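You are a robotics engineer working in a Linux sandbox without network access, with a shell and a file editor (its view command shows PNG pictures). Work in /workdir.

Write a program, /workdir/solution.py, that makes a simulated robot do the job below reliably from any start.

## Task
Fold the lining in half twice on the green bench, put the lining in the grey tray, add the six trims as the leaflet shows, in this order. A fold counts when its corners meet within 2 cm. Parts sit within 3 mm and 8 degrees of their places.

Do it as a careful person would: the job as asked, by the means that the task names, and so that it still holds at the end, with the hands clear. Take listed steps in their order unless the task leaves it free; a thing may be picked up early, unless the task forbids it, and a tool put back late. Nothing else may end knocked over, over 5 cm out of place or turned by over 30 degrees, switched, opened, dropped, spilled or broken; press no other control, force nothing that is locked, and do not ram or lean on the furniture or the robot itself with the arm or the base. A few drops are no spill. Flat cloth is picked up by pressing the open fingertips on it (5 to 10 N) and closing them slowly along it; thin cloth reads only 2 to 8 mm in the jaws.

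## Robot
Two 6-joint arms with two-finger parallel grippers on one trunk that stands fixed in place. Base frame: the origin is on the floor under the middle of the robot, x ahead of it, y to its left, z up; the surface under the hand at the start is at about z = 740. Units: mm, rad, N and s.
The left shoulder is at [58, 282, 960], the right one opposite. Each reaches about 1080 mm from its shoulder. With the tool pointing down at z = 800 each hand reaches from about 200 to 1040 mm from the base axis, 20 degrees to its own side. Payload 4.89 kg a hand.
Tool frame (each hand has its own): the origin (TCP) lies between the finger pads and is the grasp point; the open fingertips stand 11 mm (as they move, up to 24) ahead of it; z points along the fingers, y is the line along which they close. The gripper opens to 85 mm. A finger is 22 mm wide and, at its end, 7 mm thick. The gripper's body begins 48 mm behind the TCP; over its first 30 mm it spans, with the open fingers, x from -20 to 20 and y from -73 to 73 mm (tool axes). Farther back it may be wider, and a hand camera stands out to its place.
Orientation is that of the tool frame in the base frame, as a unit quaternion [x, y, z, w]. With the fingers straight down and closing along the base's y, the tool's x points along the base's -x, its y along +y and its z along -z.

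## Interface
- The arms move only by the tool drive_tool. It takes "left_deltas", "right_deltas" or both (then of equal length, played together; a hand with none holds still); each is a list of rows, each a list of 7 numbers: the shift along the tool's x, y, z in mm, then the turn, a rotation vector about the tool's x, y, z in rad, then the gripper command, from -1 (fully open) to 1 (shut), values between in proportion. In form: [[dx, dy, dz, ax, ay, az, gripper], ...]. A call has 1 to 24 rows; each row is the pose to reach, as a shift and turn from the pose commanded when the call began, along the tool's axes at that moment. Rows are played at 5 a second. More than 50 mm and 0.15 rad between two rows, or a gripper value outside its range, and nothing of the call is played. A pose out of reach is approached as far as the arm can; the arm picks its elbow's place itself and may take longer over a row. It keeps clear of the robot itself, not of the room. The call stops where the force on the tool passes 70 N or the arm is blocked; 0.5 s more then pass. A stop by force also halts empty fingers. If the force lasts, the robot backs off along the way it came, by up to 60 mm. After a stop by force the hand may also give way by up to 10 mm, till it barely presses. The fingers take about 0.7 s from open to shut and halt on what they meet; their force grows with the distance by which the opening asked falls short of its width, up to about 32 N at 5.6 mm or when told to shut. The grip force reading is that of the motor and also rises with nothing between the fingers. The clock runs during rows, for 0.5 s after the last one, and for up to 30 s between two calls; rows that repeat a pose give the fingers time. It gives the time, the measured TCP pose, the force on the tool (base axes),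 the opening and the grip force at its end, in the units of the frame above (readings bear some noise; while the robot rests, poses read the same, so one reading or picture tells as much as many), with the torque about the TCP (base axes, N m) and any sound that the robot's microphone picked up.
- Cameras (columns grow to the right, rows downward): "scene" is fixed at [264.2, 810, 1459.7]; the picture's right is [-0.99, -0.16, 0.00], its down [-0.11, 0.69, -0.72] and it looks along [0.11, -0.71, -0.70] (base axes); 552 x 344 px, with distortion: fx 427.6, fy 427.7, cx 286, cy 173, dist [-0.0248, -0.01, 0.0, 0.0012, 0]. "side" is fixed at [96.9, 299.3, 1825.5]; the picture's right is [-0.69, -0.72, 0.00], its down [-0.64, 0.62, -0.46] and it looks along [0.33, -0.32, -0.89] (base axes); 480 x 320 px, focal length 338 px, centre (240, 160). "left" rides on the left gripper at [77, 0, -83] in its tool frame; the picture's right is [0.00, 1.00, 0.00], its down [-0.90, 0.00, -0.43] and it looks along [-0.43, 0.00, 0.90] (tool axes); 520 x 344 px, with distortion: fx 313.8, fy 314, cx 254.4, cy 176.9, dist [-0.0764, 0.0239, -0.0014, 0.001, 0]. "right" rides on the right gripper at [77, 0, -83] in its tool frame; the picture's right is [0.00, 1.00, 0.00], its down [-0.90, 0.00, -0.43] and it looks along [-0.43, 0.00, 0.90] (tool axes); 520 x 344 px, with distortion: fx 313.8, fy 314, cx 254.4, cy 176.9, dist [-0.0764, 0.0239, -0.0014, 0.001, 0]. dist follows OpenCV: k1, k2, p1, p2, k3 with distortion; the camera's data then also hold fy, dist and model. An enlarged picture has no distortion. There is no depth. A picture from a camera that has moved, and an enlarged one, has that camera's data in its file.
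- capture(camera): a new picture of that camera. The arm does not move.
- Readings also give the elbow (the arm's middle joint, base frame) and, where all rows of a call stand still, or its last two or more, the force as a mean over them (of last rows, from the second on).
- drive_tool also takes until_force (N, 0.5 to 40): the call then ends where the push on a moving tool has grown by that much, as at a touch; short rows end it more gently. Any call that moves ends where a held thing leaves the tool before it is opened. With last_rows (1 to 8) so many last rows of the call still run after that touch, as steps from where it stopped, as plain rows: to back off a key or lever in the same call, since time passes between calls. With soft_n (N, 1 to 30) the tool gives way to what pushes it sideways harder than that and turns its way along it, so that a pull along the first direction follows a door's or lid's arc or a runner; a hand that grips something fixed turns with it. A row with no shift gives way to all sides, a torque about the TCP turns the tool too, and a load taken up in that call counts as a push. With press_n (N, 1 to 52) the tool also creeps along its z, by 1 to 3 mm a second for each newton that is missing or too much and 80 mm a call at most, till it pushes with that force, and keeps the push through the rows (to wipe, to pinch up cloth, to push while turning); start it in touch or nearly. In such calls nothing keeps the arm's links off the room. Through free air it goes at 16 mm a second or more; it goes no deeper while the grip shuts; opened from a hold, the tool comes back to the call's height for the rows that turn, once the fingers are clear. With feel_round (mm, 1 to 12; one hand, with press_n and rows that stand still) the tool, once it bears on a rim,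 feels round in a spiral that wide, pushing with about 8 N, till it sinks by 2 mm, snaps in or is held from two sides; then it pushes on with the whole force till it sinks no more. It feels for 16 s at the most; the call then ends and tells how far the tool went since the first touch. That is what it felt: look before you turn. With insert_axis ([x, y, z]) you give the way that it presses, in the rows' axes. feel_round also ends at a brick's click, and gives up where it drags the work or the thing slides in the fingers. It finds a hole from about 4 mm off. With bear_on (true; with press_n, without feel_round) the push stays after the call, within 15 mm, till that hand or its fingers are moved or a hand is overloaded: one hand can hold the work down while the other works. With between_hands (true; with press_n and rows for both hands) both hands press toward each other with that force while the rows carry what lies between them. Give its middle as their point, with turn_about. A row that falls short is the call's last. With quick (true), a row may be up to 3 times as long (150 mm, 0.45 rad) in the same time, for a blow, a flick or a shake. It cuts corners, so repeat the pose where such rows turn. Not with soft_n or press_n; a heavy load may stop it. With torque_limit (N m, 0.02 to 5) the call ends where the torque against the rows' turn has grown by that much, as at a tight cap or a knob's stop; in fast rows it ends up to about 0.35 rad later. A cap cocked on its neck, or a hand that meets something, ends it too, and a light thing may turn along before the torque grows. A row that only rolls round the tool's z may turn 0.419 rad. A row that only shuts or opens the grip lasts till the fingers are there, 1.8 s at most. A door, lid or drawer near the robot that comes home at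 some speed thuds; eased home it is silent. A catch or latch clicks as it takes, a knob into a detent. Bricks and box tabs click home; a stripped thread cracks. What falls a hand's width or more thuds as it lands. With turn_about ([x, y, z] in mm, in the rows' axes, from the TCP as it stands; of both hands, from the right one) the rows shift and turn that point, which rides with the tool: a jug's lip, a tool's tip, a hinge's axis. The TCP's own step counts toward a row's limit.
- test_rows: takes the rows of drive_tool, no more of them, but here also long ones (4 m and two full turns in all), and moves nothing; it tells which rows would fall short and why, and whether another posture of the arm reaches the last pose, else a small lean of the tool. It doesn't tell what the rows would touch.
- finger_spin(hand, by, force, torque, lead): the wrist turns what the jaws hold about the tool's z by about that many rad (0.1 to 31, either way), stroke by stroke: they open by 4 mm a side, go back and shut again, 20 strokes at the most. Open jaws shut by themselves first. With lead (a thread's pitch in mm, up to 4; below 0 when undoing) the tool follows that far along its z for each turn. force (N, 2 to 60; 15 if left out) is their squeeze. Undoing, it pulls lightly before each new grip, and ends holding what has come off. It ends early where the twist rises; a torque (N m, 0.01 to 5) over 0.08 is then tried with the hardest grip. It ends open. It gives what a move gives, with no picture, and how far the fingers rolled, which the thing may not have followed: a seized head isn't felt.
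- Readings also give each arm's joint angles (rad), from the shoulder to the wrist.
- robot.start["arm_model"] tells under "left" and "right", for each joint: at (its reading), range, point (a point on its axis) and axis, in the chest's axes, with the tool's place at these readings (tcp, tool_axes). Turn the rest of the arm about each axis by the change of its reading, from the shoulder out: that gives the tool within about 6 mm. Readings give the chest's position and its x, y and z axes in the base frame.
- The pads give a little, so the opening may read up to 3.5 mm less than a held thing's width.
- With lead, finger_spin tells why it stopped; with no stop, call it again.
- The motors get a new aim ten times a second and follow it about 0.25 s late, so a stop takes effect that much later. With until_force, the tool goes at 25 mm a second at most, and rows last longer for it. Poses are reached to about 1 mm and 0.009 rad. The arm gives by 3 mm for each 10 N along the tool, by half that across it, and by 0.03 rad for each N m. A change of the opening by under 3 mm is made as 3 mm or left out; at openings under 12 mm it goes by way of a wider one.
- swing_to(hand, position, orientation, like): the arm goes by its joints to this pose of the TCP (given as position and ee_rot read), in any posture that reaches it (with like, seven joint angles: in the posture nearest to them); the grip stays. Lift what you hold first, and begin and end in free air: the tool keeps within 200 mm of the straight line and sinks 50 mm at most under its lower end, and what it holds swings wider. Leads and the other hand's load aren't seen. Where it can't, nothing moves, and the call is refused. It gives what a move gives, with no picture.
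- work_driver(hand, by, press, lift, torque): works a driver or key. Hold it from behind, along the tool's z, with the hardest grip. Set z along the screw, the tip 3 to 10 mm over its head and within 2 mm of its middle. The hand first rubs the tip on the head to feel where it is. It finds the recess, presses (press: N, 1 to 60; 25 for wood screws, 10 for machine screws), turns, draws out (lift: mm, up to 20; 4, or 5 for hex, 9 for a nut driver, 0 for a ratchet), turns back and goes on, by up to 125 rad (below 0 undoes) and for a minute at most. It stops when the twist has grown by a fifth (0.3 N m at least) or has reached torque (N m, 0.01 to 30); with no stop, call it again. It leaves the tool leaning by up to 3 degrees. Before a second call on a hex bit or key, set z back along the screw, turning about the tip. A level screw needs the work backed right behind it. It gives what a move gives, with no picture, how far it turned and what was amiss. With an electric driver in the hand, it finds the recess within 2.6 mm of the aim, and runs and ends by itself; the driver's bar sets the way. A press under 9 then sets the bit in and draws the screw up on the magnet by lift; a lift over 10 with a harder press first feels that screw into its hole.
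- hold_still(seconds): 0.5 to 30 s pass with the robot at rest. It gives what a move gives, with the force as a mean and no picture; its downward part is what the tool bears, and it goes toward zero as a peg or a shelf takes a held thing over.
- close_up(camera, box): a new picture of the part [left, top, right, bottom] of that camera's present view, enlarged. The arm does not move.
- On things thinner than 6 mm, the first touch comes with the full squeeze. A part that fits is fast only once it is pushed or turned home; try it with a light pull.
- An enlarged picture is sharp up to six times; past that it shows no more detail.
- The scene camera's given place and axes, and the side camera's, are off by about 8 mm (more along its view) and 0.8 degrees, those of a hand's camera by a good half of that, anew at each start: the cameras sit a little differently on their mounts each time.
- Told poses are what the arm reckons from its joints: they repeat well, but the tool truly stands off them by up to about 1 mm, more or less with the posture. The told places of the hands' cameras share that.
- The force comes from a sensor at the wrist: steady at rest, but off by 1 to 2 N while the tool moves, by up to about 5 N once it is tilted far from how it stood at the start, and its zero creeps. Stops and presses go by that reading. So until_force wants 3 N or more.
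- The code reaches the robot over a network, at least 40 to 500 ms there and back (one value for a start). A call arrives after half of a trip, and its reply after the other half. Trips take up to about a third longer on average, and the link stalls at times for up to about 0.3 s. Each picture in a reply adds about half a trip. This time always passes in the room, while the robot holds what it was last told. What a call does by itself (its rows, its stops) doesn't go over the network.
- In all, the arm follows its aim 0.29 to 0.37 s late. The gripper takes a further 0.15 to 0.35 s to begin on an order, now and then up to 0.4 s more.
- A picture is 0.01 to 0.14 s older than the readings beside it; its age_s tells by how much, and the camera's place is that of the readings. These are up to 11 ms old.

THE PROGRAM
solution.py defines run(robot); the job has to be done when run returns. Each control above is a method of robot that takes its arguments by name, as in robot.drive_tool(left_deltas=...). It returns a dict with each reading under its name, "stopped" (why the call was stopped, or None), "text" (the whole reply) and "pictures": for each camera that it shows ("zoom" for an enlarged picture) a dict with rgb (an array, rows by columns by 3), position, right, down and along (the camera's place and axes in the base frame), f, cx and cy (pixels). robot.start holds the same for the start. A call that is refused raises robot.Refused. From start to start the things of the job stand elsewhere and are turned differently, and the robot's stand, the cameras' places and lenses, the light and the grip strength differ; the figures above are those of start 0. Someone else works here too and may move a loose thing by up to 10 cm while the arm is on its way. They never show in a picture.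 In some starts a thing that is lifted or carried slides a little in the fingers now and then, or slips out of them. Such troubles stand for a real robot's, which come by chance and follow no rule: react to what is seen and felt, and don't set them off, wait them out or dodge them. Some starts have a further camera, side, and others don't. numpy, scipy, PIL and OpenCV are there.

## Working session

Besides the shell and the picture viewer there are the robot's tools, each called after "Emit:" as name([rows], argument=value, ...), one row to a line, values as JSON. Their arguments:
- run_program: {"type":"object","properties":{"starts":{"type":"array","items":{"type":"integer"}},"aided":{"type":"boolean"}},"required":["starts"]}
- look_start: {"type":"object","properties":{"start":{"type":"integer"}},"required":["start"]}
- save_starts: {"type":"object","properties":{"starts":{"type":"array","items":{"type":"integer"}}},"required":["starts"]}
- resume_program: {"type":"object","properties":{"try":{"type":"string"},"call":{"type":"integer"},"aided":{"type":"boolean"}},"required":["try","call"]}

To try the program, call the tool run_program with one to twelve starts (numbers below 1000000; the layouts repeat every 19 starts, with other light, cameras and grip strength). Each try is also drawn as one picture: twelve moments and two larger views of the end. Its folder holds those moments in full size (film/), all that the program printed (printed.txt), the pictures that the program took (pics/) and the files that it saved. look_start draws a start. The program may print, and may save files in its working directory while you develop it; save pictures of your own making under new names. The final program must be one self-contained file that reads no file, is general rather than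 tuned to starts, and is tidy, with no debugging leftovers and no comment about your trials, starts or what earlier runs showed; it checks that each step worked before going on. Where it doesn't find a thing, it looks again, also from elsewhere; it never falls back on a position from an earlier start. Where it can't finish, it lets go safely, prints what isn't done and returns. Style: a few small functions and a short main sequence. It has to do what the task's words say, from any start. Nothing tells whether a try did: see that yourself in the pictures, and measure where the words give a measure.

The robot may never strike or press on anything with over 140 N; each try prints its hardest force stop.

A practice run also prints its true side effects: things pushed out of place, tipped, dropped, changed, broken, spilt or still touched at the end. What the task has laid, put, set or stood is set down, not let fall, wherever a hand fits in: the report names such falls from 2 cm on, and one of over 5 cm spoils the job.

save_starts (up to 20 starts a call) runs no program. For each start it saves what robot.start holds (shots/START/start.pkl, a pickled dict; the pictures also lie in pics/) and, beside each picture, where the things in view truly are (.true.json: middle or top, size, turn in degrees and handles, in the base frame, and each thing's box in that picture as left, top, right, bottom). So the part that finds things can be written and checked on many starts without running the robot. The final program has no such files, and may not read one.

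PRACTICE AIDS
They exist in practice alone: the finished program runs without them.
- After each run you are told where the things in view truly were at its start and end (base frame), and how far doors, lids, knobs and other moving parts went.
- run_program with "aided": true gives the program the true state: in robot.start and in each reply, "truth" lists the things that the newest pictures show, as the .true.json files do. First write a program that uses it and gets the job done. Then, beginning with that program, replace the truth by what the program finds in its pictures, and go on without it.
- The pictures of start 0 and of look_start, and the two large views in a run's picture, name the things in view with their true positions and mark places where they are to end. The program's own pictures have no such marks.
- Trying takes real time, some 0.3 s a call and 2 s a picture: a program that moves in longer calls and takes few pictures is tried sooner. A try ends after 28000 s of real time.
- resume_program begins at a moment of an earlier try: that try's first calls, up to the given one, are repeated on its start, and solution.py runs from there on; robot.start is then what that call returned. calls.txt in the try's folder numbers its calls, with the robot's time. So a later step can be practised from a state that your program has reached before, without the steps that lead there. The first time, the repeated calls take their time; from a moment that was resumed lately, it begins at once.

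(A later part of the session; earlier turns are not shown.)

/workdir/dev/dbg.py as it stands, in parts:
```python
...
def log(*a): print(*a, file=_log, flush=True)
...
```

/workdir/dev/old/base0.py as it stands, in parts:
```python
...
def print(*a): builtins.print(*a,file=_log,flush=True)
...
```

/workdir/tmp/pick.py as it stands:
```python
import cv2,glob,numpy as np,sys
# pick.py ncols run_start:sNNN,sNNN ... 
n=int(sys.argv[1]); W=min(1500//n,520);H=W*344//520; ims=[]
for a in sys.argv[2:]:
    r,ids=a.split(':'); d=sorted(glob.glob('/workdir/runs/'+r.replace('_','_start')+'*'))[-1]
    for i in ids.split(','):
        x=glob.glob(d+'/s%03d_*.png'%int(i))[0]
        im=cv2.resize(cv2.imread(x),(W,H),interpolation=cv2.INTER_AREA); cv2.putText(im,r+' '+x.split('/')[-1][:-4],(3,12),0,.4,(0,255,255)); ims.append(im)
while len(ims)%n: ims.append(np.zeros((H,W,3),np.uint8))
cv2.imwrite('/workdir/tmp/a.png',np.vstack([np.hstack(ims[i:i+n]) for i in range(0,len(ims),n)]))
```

```bash
cd /workdir && for s in 584 579 580; do echo == $s; tail -22 runs/084_start$s/log.txt | cut -c1-250; ls runs/084_start$s | tail -14 | tr '\n' ' '; done
```

```text
== 584
LAY packet L area 0.27 c[ 395.  -127.2] size[164.5 159.9] fill 0.986 rot 12  (-2,0) (-9,1) (-4,2) = 9 z [1 2 3 3] L1 [ -80 -562] g 20.5 F [ 0.1 -0.6  0.1]
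RESULT packet [[486, -188, 742], [488, -188, 741], [484, -187, 743], [479, -189, 743]] sides [7, 2, 4, 5] open 0.27 top 753.0 {}
[192-196 s36 t411 r694] find_lining  [ 392.  -127.1]  -> L area 0.27 c[ 395.  -127.2] size[164.5 159.9] fill 0.986 rot 12 ['C[ 486.6 -186.9] d0.7', 'C[456.9 -36.1] d1.0', 'C[302.9 -70.1] d1.1', 'C[ 336.5 -218.6] d1.3'] TRUE [[486, -188, 742], [488, -
[45-196 s36 t411 r694] fold_lining    -> L area 0.27 c[ 395.  -127.2] size[164.5 159.9] fill 0.986 rot 12 ['C[ 486.6 -186.9] d0.7', 'C[456.9 -36.1] d1.0', 'C[302.9 -70.1] d1.1', 'C[ 336.5 -218.6] d1.3'] TRUE [[486, -188, 742], [488, -188, 741], [484,
[197-208 s41 t431 r718] find_tray   -> Sighting{'place': '[419.5 169.6 757.3]', 'score': '0.6', 'up': '[0. 0. 1.]', 'tilt': '0.0', 'middle': '[419.5 169.6 757.3]', 'grey': '[165.5 168.  161.5]'} 
  NOTE pressed l[ 392.7 -113.6  765.7] F[-1.3  4.6 12.2] g6.8/14.8 r[ 449.8 -419.7 1079.7] F[-0.9 -1.3 -1. ] g85.2/0.1
[208-212 s41 t445 r755] pinch  {'left': '([384.1 -77.7] )'} 74.0 -1 12  ->  l[ 392.7 -113.6  765.7] F[-1.3  4.6 12.2] g6.8/14.8 r[ 449.8 -419.7 1079.7] F[-0.9 -1.3 -1. ] g85.2/0.1
LAY shut (-1,0) (-9,0) (-3,1) = 9 z [1 2 3 3] L1 [ 81 -90] g 6.8 F [-1.3  4.6 12.2]
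LAY up (-2,1) (-9,1) (1,14) = 16 z [1 2 3 3] L1 [ 84 -88] g 4.0 F [-0.1 -0.3 -0.9]
LAY in (-1,0) (-7,1) (2,19) = 20 z [7 8 9 9] L1 [  83 -108] g 4.0 F [-0.5  0.2  0.2]
[208-220 s44 t461 r834] put_in_tray  L area 0.27 c[ 395.  -127.2] size[164.5 159.9] fill 0.986 rot 12 ['C[ 486.6 -186.9] d0.7', 'C[456.9 -36.1] d1.0', 'C[302.9 -70.1] d1.1', 'C[ 336.5 -218.6] d1.3'] TRUE [[442, 91, 748], [444, 90, 747], [446, 110, 74
LAY tray L area 0.25 c[363.9 163.8] size[161.7 158.3] fill 0.922 rot 3  (-2,1) (-7,2) (3,20) = 20 z [7 8 9 9] L1 [ 56 -82] g 84.9 F [-0.3  0.1  0.5]
RESULT tray [[442, 91, 748], [444, 90, 747], [446, 110, 749], [437, 92, 749]] sides [5, 2, 20, 20] open 0.25 top 772.0 {}
[196-223 s45 t465 r838] stow_lining  L area 0.27 c[ 395.  -127.2] size[164.5 159.9] fill 0.986 rot 12 ['C[ 486.6 -186.9] d0.7', 'C[456.9 -36.1] d1.0', 'C[302.9 -70.1] d1.1', 'C[ 336.5 -218.6] d1.3'] TRUE [[442, 91, 748], [444, 90, 747], [446, 110, 74
LAY stroke 50 6 size [166.4 163.9] top 767.0 (-2,1) (-7,1) (13,25) = 31 z [7 8 9 7] L1 [ 59 -99] g 85.2 F [0.3 0.7 0.6]
    l[413.8 194.3 757.1] F[-0.9 -0.6  6.1] g86.5/2.6
LAY stroke 50 55 size [167.5 164.7] top 766.0 (-2,1) (-7,1) (15,27) = 34 z [7 8 9 7] L1 [  53 -112] g 85.2 F [0.3 0.5 0.2]
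    l[418.6 120.9 758.8] F[-1.1  0.6  8.8] g85.9/1.9
LAY stroke 0 6 size [164.7 162.5] top 766.0 (0,0) (-5,-1) (15,18) = 27 z [ 6  8 11  7] L1 [  58 -111] g 85.2 F [-0.1  0.4  0. ]
    l[363.6 173.7 758. ] F[-1.1 -0.1  4.8] g85.9/1.5
LAY stroke 0 55 size [161.9 160.4] top 764.0 (-1,0) (-6,0) (13,7) = 20 z [ 7  8 10  7] L1 [  52 -116] g 85.2 F [0.  0.7 0.2]
    l[367.6 112.1 758.9] F[-2.3  0.8  8.1] g85.9/1.4
s044_l.png s045_l.pkl s045_l.png s046_l.pkl s046_l.png s047_l.pkl s047_l.png s048_l.pkl s048_l.png s049_l.pkl s049_l.png s050_l.pkl s050_l.png solution.py == 579
[160-164 s32 t330 r594] find_lining  [398.2 -95.2]  -> L area 0.27 c[401.7 -93.2] size[163.1 164.2] fill 0.970 rot 9 ['C[463.5  -3.2] d1.0', 'C[ 490.9 -159.4] d1.0', 'C[ 340.1 -183.1] d1.1', 'C[310.9 -33.1] d1.4'] TRUE [[493, -161, 741], [491, -153, 
[45-164 s32 t330 r594] fold_lining    -> L area 0.27 c[401.7 -93.2] size[163.1 164.2] fill 0.970 rot 9 ['C[463.5  -3.2] d1.0', 'C[ 490.9 -159.4] d1.0', 'C[ 340.1 -183.1] d1.1', 'C[310.9 -33.1] d1.4'] TRUE [[493, -161, 741], [491, -153, 741], [491, -1
[165-176 s37 t351 r618] find_tray   -> Sighting{'place': '[419.5 219.7 757.5]', 'score': '0.6', 'up': '[0. 0. 1.]', 'tilt': '0.0', 'middle': '[419.5 219.7 757.5]', 'grey': '[143.  144.5 144. ]'} 
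  NOTE pressed l[399.2 -77.5 765.9] F[ 0.4  3.9 11.5] g7.1/12.2 r[ 448.8 -419.9 1080.3] F[0.4 0.4 0.1] g85.3/0.1
[176-180 s37 t364 r654] pinch  {'left': '([392.4 -42.3] )'} 74.0 -1 12  ->  l[399.2 -77.5 765.9] F[ 0.4  3.9 11.5] g7.1/12.2 r[ 448.8 -419.9 1080.3] F[0.4 0.4 0.1] g85.3/0.1
LAY shut (1,-8) (-5,-2) (0,-1) = 8 z [1 1 2 3] L1 [ 81 -90] g 7.1 F [ 0.4  3.9 11.5]
LAY up (1,-8) (-6,-3) (4,13) = 21 z [1 1 2 4] L1 [ 79 -87] g 6.4 F [ 1.7 -0.3 -0.7]
LAY in (2,0) (-4,3) (7,21) = 22 z [7 8 9 8] L1 [  75 -112] g 6.4 F [ 0.9 -0.4 -0.6]
[176-188 s40 t379 r718] put_in_tray  L area 0.27 c[401.7 -93.2] size[163.1 164.2] fill 0.970 rot 9 ['C[463.5  -3.2] d1.0', 'C[ 490.9 -159.4] d1.0', 'C[ 340.1 -183.1] d1.1', 'C[310.9 -33.1] d1.4'] TRUE [[437, 140, 748], [435, 140, 747], [442, 160, 749
LAY tray L area 0.25 c[361.  217.6] size[160.5 159. ] fill 0.932 rot 1  (2,0) (-4,3) (7,20) = 21 z [7 8 9 9] L1 [ 50 -81] g 85.3 F [ 1.  -1.   0.3]
RESULT tray [[437, 140, 748], [435, 140, 747], [442, 160, 749], [431, 143, 749]] sides [6, 2, 21, 20] open 0.24 top 773.0 {}
[164-191 s41 t382 r722] stow_lining  L area 0.27 c[401.7 -93.2] size[163.1 164.2] fill 0.970 rot 9 ['C[463.5  -3.2] d1.0', 'C[ 490.9 -159.4] d1.0', 'C[ 340.1 -183.1] d1.1', 'C[310.9 -33.1] d1.4'] TRUE [[437, 140, 748], [435, 140, 747], [442, 160, 749
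LAY stroke 40 6 size [161.3 159. ] top 760.0 (2,-1) (-6,0) (0,7) = 9 z [7 8 9 9] L1 [ 56 -73] g 84.8 F [ 1.5 -1.5  0.2]
    l[400.1 244.7 758.8] F[-0.6  2.6 12.1] g86.0/3.8
    !call 203 drive_tool [] stopped=stopped in row 4 (left hand): the held thing left the tool; the commanded p []
LAY stroke 40 55 size [161.5 159.1] top 760.0 (2,-1) (-5,0) (-1,6) = 7 z [7 8 9 9] L1 [ 55 -77] g 85.3 F [1.6 0.5 0.3]
    l[400.5 203.7 758.3] F[-0.4  2.8 12.6] g86.8/5.3
LAY stroke 40 6 size [162.  158.9] top 760.0 (2,-1) (-5,1) (-1,6) = 7 z [7 8 9 9] L1 [ 55 -99] g 85.3 F [ 1.8 -1.  -0.6]
    l[400.7 249.2 756.7] F[-1.4  4.7 13.4] g86.4/2.8
    !call 218 drive_tool [] stopped=stopped in row 4 (left hand): the held thing left the tool; the commanded p []
LAY stroke 40 55 size [161.3 159.3] top 760.0 (1,-2) (-6,0) (-4,-1) = 7 z [ 7  7  9 10] L1 [  64 -109] g 85.3 F [ 2.1 -1.1 -0.3]
    l[400.8 176.1 758.4] F[-0.7  1.8 13.2] g86.4/3.4
s040_l.png s041_l.pkl s041_l.png s042_l.pkl s042_l.png s043_l.pkl s043_l.png s044_l.pkl s044_l.png s045_l.pkl s045_l.png s046_l.pkl s046_l.png solution.py == 580
 [ 358.8 -588.7]] 
[96-100 s21 t180 r196] slide  [ 436.1 -553.4] [ 358.8 -588.7]  ->  l[ 449.6  379.6 1080.7] F[-0.5 -0.1  0. ] g85.1/0.1 r[ 358.2 -588.1  838.2] F[ 0.7 -0.2 -0.5] g0.0/28.5
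[100-104 s22 t185 r201] find_lining  [ 481.1 -457.3]  -> L area 0.94 c[ 465.6 -481.5] size[312.2 316.1] fill 0.914 rot -39 ['C[ 673.7 -458.9] d0.7', 'C[ 431.3 -267.2] d0.8', 'C[ 473.9 -695.2] d1.1', 'C[ 300.5 -437.9] d2.4'] TRUE [[381, -481, 741], [4
[104-104 s22 t185 r202] towing_pull  L area 0.94 c[ 465.6 -481.5] size[312.2 316.1] fill 0.914 rot -39 ['C[ 673.7 -458.9] d0.7', 'C[ 431.3 -267.2] d0.8', 'C[ 473.9 -695.2] d1.1', 'C[ 300.5 -437.9] d2.4'] TRUE [[381, -481, 741], [431, -265, 741], [677
 [ 550.1 -168.2]] 
[104-108 s22 t198 r221] slide  [ 435.8 -294.1] [ 550.1 -168.2]  ->  l[ 449.7  379.7 1080.6] F[0.2 0.2 0. ] g85.1/0.0 r[ 550.1 -166.9  838.9] F[0.4 0.1 0. ] g0.0/29.1
[108-112 s23 t202 r227] find_lining  [ 522.7 -418.6]  -> L area 0.94 c[ 510.9 -362.2] size[315.6 313.5] fill 0.915 rot 32 ['C[ 715.5 -406.5] d0.7', 'C[ 545.6 -146.4] d0.9', 'C[ 453.1 -567.6] d1.0'] TRUE [[410, -354, 741], [546, -144, 741], [719, -407
[112-112 s23 t202 r227] towing_pull  L area 0.94 c[ 510.9 -362.2] size[315.6 313.5] fill 0.915 rot 32 ['C[ 715.5 -406.5] d0.7', 'C[ 545.6 -146.4] d0.9', 'C[ 453.1 -567.6] d1.0'] TRUE [[410, -354, 741], [546, -144, 741], [719, -407, 741], [453, -568, 
 [ 708.3 -421.5]] 
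[112-116 s23 t212 r240] slide  [ 686.9 -400.5] [ 708.3 -421.5]  ->  l[ 449.7  379.7 1080.6] F[-0.3  0.3 -0.2] g85.1/0.0 r[ 708.  -421.2  837.6] F[ 0.3  0.5 -0.2] g0.0/29.1
[116-120 s24 t216 r245] find_lining  [ 521.6 -372.7]  -> L area 0.97 c[ 526. -371.] size[315.6 316.4] fill 0.928 rot 31 ['C[ 733.6 -425.3] d0.7', 'C[ 570.8 -158.4] d1.0', 'C[ 461.3 -574.9] d1.1'] TRUE [[411, -356, 741], [573, -156, 741], [737, -426, 
RESULT flat [[411, -356, 741], [573, -156, 741], [737, -426, 741], [461, -576, 741]] sides [225, 257, 315, 314] open 0.93 top 770.0 {}
  NOTE pressed l[ 444.7 -249.8  764.8] F[ 0.9 -0.3  7.7] g2.1/26.9 r[ 591.3 -488.4  765.3] F[ 1.3 -0.8  6.5] g2.1/22.5
[120-124 s24 t232 r269] pinch  {'left': '([ 443.7 -249.5] )', 'right': '([ 590.3 -488.7] )'} 42.0  ->  l[ 444.7 -249.8  764.8] F[ 0.9 -0.3  7.7] g2.1/26.9 r[ 591.3 -488.4  765.3] F[ 1.3 -0.8  6.5] g2.1/22.5
  NOTE hang [[7, -81, -140], [12, -77, -138], [3, -393, -142], [0, -383, -140]]
[120-131 s25 t250 r319] first_fold   {'left': '[ 436.9 -238.5]', 'right': '[ 597.1 -499.8]'}  -> [369.8 -88.5] 
RESULT strip True[163.5 320. ] [[510, -73, 741], [511, -75, 741], [513, -392, 741], [507, -385, 741]] sides [312, 2, 317, 9] open 0.5 top 757.0 {}
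ORDER [3, 2, 1, 0] heading 32
[131-136 s26 t260 r329] find_lining  [ 429.8 -228.5]  -> L area 0.52 c[ 434.7 -232.1] size[163.5 320. ] fill 0.959 rot -0 ['C[ 510.5 -390.1] d0.7', 'C[354.6 -75.6] d0.8', 'C[507.9 -75.1] d1.3', 'C[ 355.  -386.4] d1.3'] TRUE [[510, -73, 741], [511, -7
raise_end FAILED the lining is not in the fingers
fold_lining FAILED the lining is not in the fingers
RESULT FAILED the lining is not in the fingers
s020_r.png s021_r.pkl s021_r.png s022_r.pkl s022_r.png s023_r.pkl s023_r.png s024_r.pkl s024_r.png s025_l.pkl s025_l.png s026_r.pkl s026_r.png solution.py 
```

```bash
cd /workdir && python3 tmp/pick.py 3 084_584:45,46,47 084_579:41,42,43 084_576:42,43,44 084_580:24,25,26; ls runs/084_start576 | grep png | tail -8 | tr '\n' ' '; tail -12 runs/084_start580/calls.txt | cut -c1-200; ls runs/084_start580/film | tr '\n' ' '
```

```text
s043_l.png s044_l.png s045_l.png s046_l.png s047_l.png s048_l.png s049_l.png s050_l.png 128 241.4 s capture
129 245.4 s drive_tool
130 248.1 s drive_tool
131 250.2 s drive_tool
132 251.8 s drive_tool
133 255.1 s drive_tool
134 258.4 s drive_tool
135 259.7 s hold_still
136 259.9 s capture
137 264.5 s drive_tool
138 266.2 s drive_tool
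139 271.2 s drive_tool
00_0s.png 01_19s.png 02_39s.png 03_57s.png 04_77s.png 05_95s.png 06_109s.png 07_132s.png 08_158s.png 09_189s.png 10_231s.png 11_271s.png 
```

View /workdir/tmp/a.png

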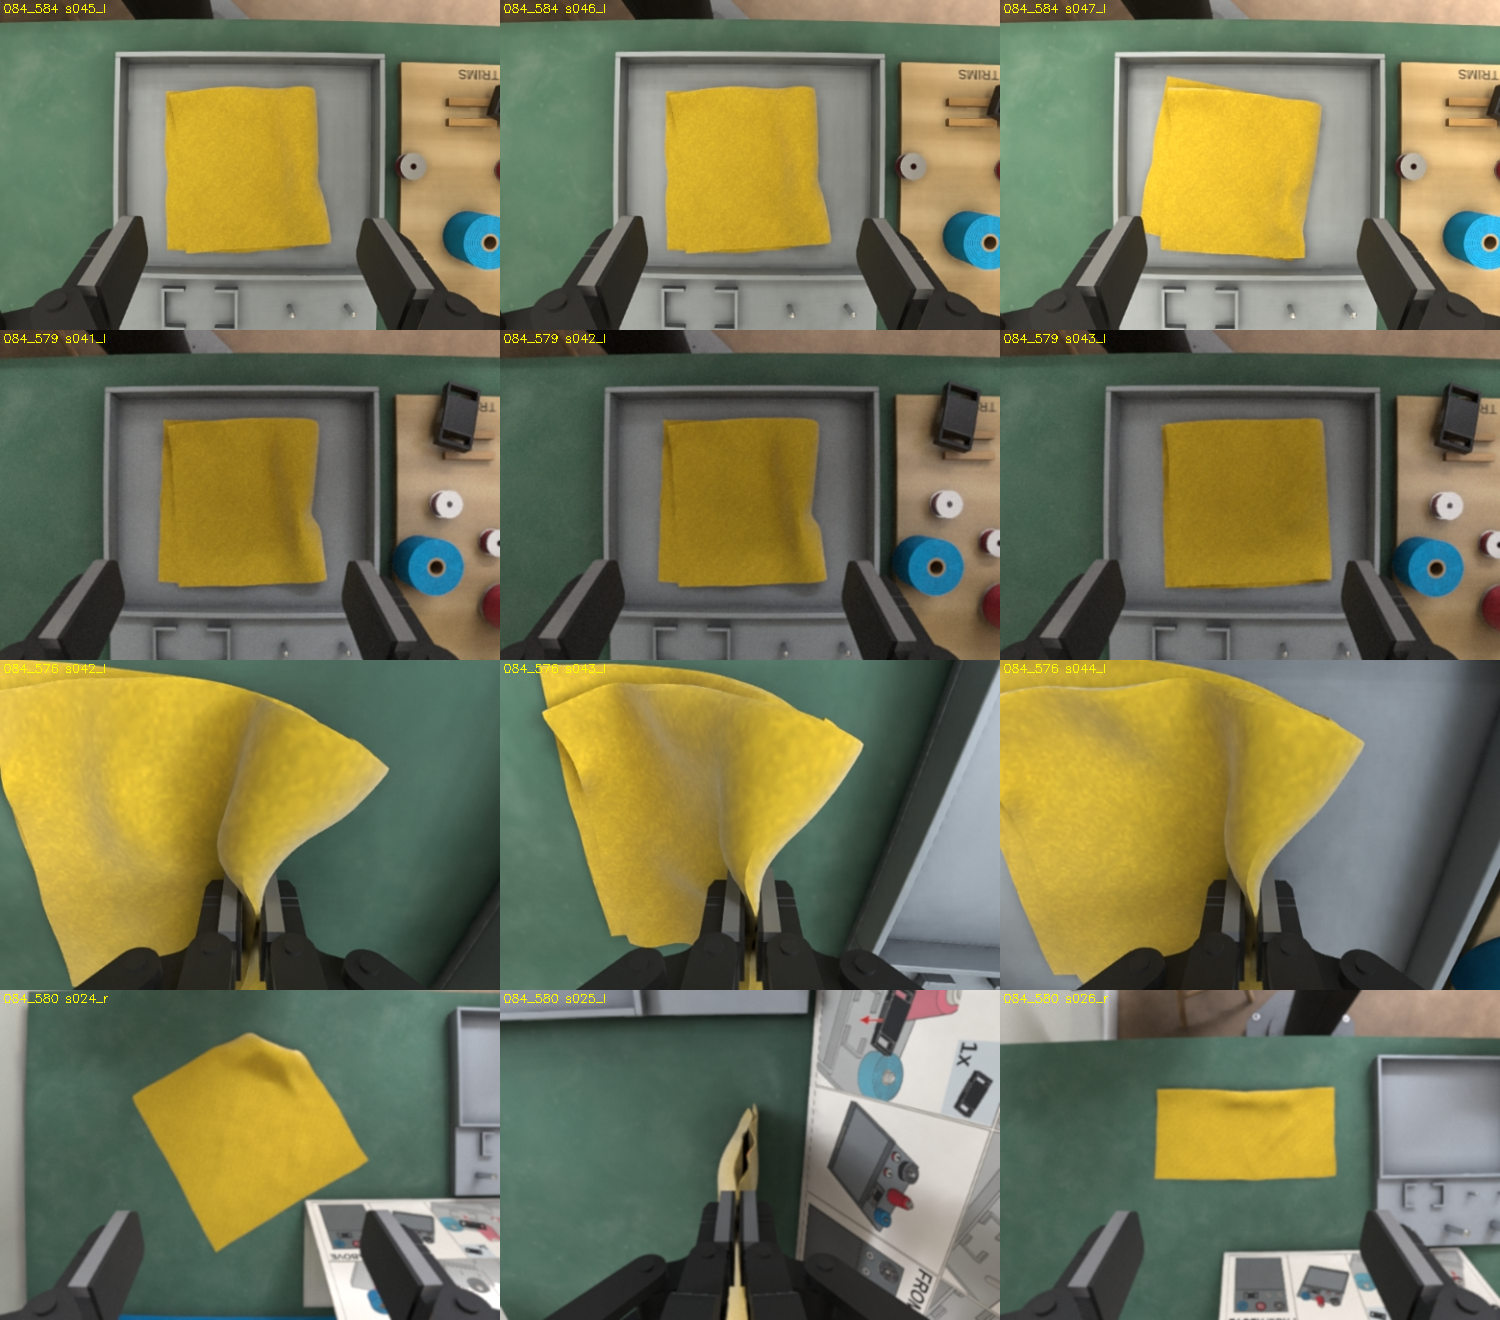

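```bash
cd /workdir && for s in 578 586 577 582; do echo == $s; grep -A14 "RESULT strip" runs/084_start$s/log.txt | grep -v "^\[" | cut -c1-230; grep "LAY packet" runs/084_start$s/log.txt | cut -c1-150; done; python3 - <<'E'
import glob,re,numpy as np
for f in sorted(glob.glob('/workdir/runs/08[1-4]_*/log.txt')):
    t=open(f).read()
    m=re.search(r'first_fold .*-> \[ *([-\d.]+) +([-\d.]+)\]',t)
    if not m: continue
    end=np.array(m.groups(),float)
    l=re.search(r'find_lining .*',t[m.end():]).group(0)
    cs=np.array(re.findall(r'C\[ *([-\d.]+) +([-\d.]+)\]',l),float)
    c=cs[np.argmin(np.linalg.norm(cs-end,axis=1))]
    print(f.split('/')[-2][:12], (c-end).round(0), re.search(r'size\[.*?\]',l).group(0), end=' | ')
E
```

```text
== 578
RESULT strip True[162.8 324. ] [[508, -383, 741], [510, -374, 741], [506, -59, 741], [511, -70, 742]] sides [313, 9, 315, 12] open 0.51 top 754.0 {}
ORDER [1, 0, 3, 2] heading -17
  NOTE corner [493.5 -63.4 763.1] 1 0 [ 434.6 -131.7  880.7] TRUE [[508, -383, 741], [510, -374, 741], [494, -63, 765], [495, -73, 763]]
  NOTE held [array([-26.1,  -1.5, -12.7]), array([-29. ,  -0.9, -21.7])] l[482.3 -73.7 788.8] F[0.8 1.8 0.1] g1.9/24.4 r[ 430.  -155.4  893.4] F[0.6 2.  0.3] g1.9/26.7
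  NOTE tail [ 481.1 -211.1] 4.030729548927606 113.55848609582262 [29.7 21.6] 30 TRUE [[481, -212, 741], [483, -204, 741], [512, -39, 940], [509, -50, 931]]
  NOTE tail [ 479.9 -188.1] 17.31774795005429 113.55848609582262 [29.7 21.6] 30 TRUE [[480, -188, 741], [480, -180, 741], [477, -153, 818], [472, -153, 808]]
  NOTE down [array([-24.7,  -2.7, -10.2]), array([-29.7,  -2.1, -21.6])] l[ 446.5 -181.8  772.6] F[ 0.1 -2.8  1.4] g1.9/23.4 r[ 333.7 -203.9  777.5] F[1.6 1.6 0.9] g2.2/26.4
LAY packet L area 0.27 c[ 384.7 -135.1] size[166.3 164.4] fill 0.962 rot 12  (-2,-9) (-18,-17) (-9,-11) = 24 z [1 1 1 5] L1 [ -90 -553] g 20.0 F [-0.5  0.2 -0.1]
RESULT packet [[480, -190, 741], [480, -181, 741], [474, -194, 745], [466, -201, 741]] sides [17, 9, 14, 11] open 0.27 top 757.0 {}
LAY packet L area 0.27 c[ 384.7 -135.1] size[166.3 164.4] fill 0.962 rot 12  (-2,-9) (-18,-17) (-9,-11) = 24 z [1 1 1 5] L1 [ -90 -553] g 20.0 F [-0.5
== 586
RESULT strip True[162.8 321.3] [[509, -385, 741], [508, -377, 741], [504, -64, 741], [511, -72, 741]] sides [313, 8, 313, 10] open 0.5 top 757.0 {}
ORDER [1, 0, 3, 2] heading -21
  NOTE corner [491.5 -68.8 763.8] 1 0 [ 435.5 -135.   881.7] TRUE [[509, -385, 741], [508, -377, 741], [491, -68, 764], [495, -76, 763]]
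  NOTE held [array([-29.5,  -2. , -15. ]), array([-30.3,  -0.2, -23.3])] l[480.3 -79.  790.3] F[1.1 0.5 0.5] g2.1/35.7 r[ 430.7 -158.3  894.3] F[0.1 1.8 0.3] g2.1/35.4
  NOTE tail [ 487.  -202.3] 4.749664600082848 111.2191659727461 [30.4 21.1] 30 TRUE [[488, -205, 741], [488, -200, 741], [517, -44, 942], [513, -51, 932]]
  NOTE tail [ 484.9 -181.5] 16.96661775433982 111.2191659727461 [30.4 21.1] 30 TRUE [[487, -182, 741], [486, -177, 741], [486, -150, 818], [481, -148, 809]]
  NOTE down [array([-12.8, -14.3, -14. ]), array([-30. ,  -5.4, -24.5])] l[ 450.8 -175.8  772. ] F[0.6 0.3 1.1] g2.1/35.5 r[ 340.7 -195.6  777.6] F[1.4 0.8 0.8] g2.1/36.0
LAY packet L area 0.27 c[ 392.1 -127.2] size[163.1 161.9] fill 0.973 rot 12  (-1,-5) (-15,-7) (-7,-5) = 17 z [ 1  1  7 13] L1 [ -79 -555] g 19.9 F [ 0.2 -0.2  0.6]
RESULT packet [[485, -186, 741], [485, -181, 741], [479, -187, 753], [472, -191, 747]] sides [15, 5, 14, 10] open 0.26 top 757.0 {}
LAY packet L area 0.27 c[ 392.1 -127.2] size[163.1 161.9] fill 0.973 rot 12  (-1,-5) (-15,-7) (-7,-5) = 17 z [ 1  1  7 13] L1 [ -79 -555] g 19.9 F [ 0
== 577
RESULT strip True[161.5 323.1] [[509, -439, 741], [512, -429, 741], [506, -115, 741], [513, -126, 741]] sides [313, 10, 314, 13] open 0.51 top 755.0 {}
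ORDER [1, 0, 3, 2] heading -2
  NOTE corner [ 505.5 -120.9  769. ] 1 0 [ 435.9 -184.2  881.4] TRUE [[509, -439, 741], [512, -429, 741], [507, -119, 771], [507, -128, 769]]
  NOTE held [array([-27.7,  -3.5, -15.6]), array([-29.9,   1.4, -24.3])] l[ 491.3 -130.3  793.1] F[-0.4  0.5  2.3] g2.0/20.0 r[ 431.2 -207.8  894. ] F[-1.8  0.5 -0.8] g2.0/25.6
  NOTE tail [ 488.  -253.5] 1.2068734770991711 111.96166350335524 [29.4 22.1] 21 TRUE [[488, -256, 741], [490, -249, 741], [519, -86, 944], [514, -94, 933]]
  NOTE tail [ 487.7 -235.4] 11.24044301258175 111.96166350335524 [29.4 22.1] 21 TRUE [[489, -236, 741], [490, -229, 741], [489, -197, 821], [485, -196, 809]]
  NOTE down [array([-19.6, -12.3, -14.1]), array([-29. ,  -3.7, -25.8])] l[ 454.2 -220.4  775.2] F[ 0.7 -1.   2.1] g2.0/20.0 r[ 342.8 -234.2  777.3] F[0.4 0.2 0.4] g2.0/26.4
LAY packet L area 0.27 c[ 398.9 -172.3] size[162.8 163.6] fill 0.973 rot 10  (-1,-7) (-9,-3) (-5,-5) = 9 z [1 1 2 3] L1 [ -71 -606] g 20.4 F [0.1 0.  0. ]
RESULT packet [[488, -238, 741], [488, -231, 741], [484, -237, 743], [480, -236, 742]] sides [8, 7, 7, 4] open 0.26 top 755.0 {}
LAY packet L area 0.27 c[ 398.9 -172.3] size[162.8 163.6] fill 0.973 rot 10  (-1,-7) (-9,-3) (-5,-5) = 9 z [1 1 2 3] L1 [ -71 -606] g 20.4 F [0.1 0.  
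== 582
RESULT strip True[162.1 321.2] [[508, -382, 741], [508, -69, 741], [511, -62, 741], [513, -377, 742]] sides [7, 313, 7, 315] open 0.5 top 752.0 {}
ORDER [0, 3, 2, 1] heading -19
  NOTE corner [509.  -66.8 767.9] 0 0 [ 434.6 -124.3  880.9] TRUE [[508, -382, 741], [502, -72, 761], [510, -66, 771], [513, -377, 742]]
  NOTE held [array([-29.9,   0.8, -13.5]), array([-26.5,  -6.2, -25.1])] l[494.1 -75.3 792.8] F[-0.2  0.7  0.4] g2.0/29.7 r[ 429.8 -148.2  893.4] F[-0.3  1.2 -1.2] g2.0/33.6
  NOTE tail [ 495.  -213.1] 6.51987181724726 111.83065618412598 [30.1 21.1] 30 TRUE [[495, -215, 741], [514, -41, 931], [514, -52, 943], [499, -209, 742]]
  NOTE tail [ 492.6 -196.2] 17.872912878512764 111.83065618412598 [30.1 21.1] 30 TRUE [[495, -196, 741], [487, -158, 808], [485, -162, 819], [497, -190, 742]]
  NOTE down [array([-27.1,   8.1, -13.9]), array([-21.3,   0.1, -26.7])] l[ 457.3 -191.4  771.8] F[-5.3 -2.6 -0.5] g2.0/30.4 r[ 349.3 -212.7  777.7] F[4.9 2.7 1.2] g2.0/34.0
LAY packet L area 0.27 c[ 400.4 -143.8] size[166.5 159.8] fill 0.963 rot 16  (5,6) (-13,-5) (-5,13) = 21 z [ 1  1  2 12] L1 [-119 -565] g 20.1 F [0.3 0.2 0. ]
RESULT packet [[495, -196, 741], [487, -185, 752], [484, -204, 742], [498, -189, 741]] sides [7, 17, 21, 20] open 0.27 top 765.0 {}
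LAY packet L area 0.27 c[ 400.4 -143.8] size[166.5 159.8] fill 0.963 rot 16  (5,6) (-13,-5) (-5,13) = 21 z [ 1  1  2 12] L1 [-119 -565] g 20.1 F [0.3 
082_start551 [-13.  15.] size[160.9 318.6] | 082_start552 [-13.  15.] size[161.4 319.9] | 082_start553 [-13.  15.] size[162.  322.9] | 082_start555 [-16.  14.] size[161.5 322. ] | 082_start556 [141.  12.] size[161.8 320.2] | 082_start557 [-13.  16.] size[161.5 323.5] | 082_start558 [-13.  15.] size[160.7 323. ] | 082_start559 [-15.  17.] size[161.5 322. ] | 082_start560 [-16.  15.] size[162.3 319.8] | 082_start561 [-13.  14.] size[160.6 324. ] | 082_start562 [-13.  15.] size[160.2 324. ] | 083_start564 [-14.  14.] size[162.8 323.3] | 083_start565 [-13.  15.] size[160.3 319.7] | 083_start566 [-13.  17.] size[162.4 320. ] | 083_start567 [-15.  13.] size[162.  323.9] | 083_start568 [-15.  13.] size[163. 321.] | 083_start569 [141.  13.] size[161.4 319.9] | 083_start570 [-13.  14.] size[160.7 319.2] | 083_start571 [-13.  15.] size[161.7 324. ] | 083_start572 [-13.  15.] size[162.  321.9] | 083_start573 [-13.  16.] size[160.9 320.3] | 083_start574 [-17.  14.] size[161.  320.9] | 084_start576 [-14.  15.] size[162.  323.7] | 084_start577 [-12.  15.] size[161.5 323.1] | 084_start578 [-16.  15.] size[162.8 324. ] | 084_start579 [-14.  18.] size[163. 323.] | 084_start580 [-15.  13.] size[163.5 320. ] | 084_start581 [-14.  14.] size[161.  319.8] | 084_start582 [140.  14.] size[162.1 321.2] | 084_start583 [-14.  16.] size[162.5 323. ] | 084_start584 [-13.  16.] size[161.4 319.1] | 084_start585 [-14.  15.] size[162.  318.2] | 084_start586 [-12.  16.] size[162.8 321.3] | 
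```

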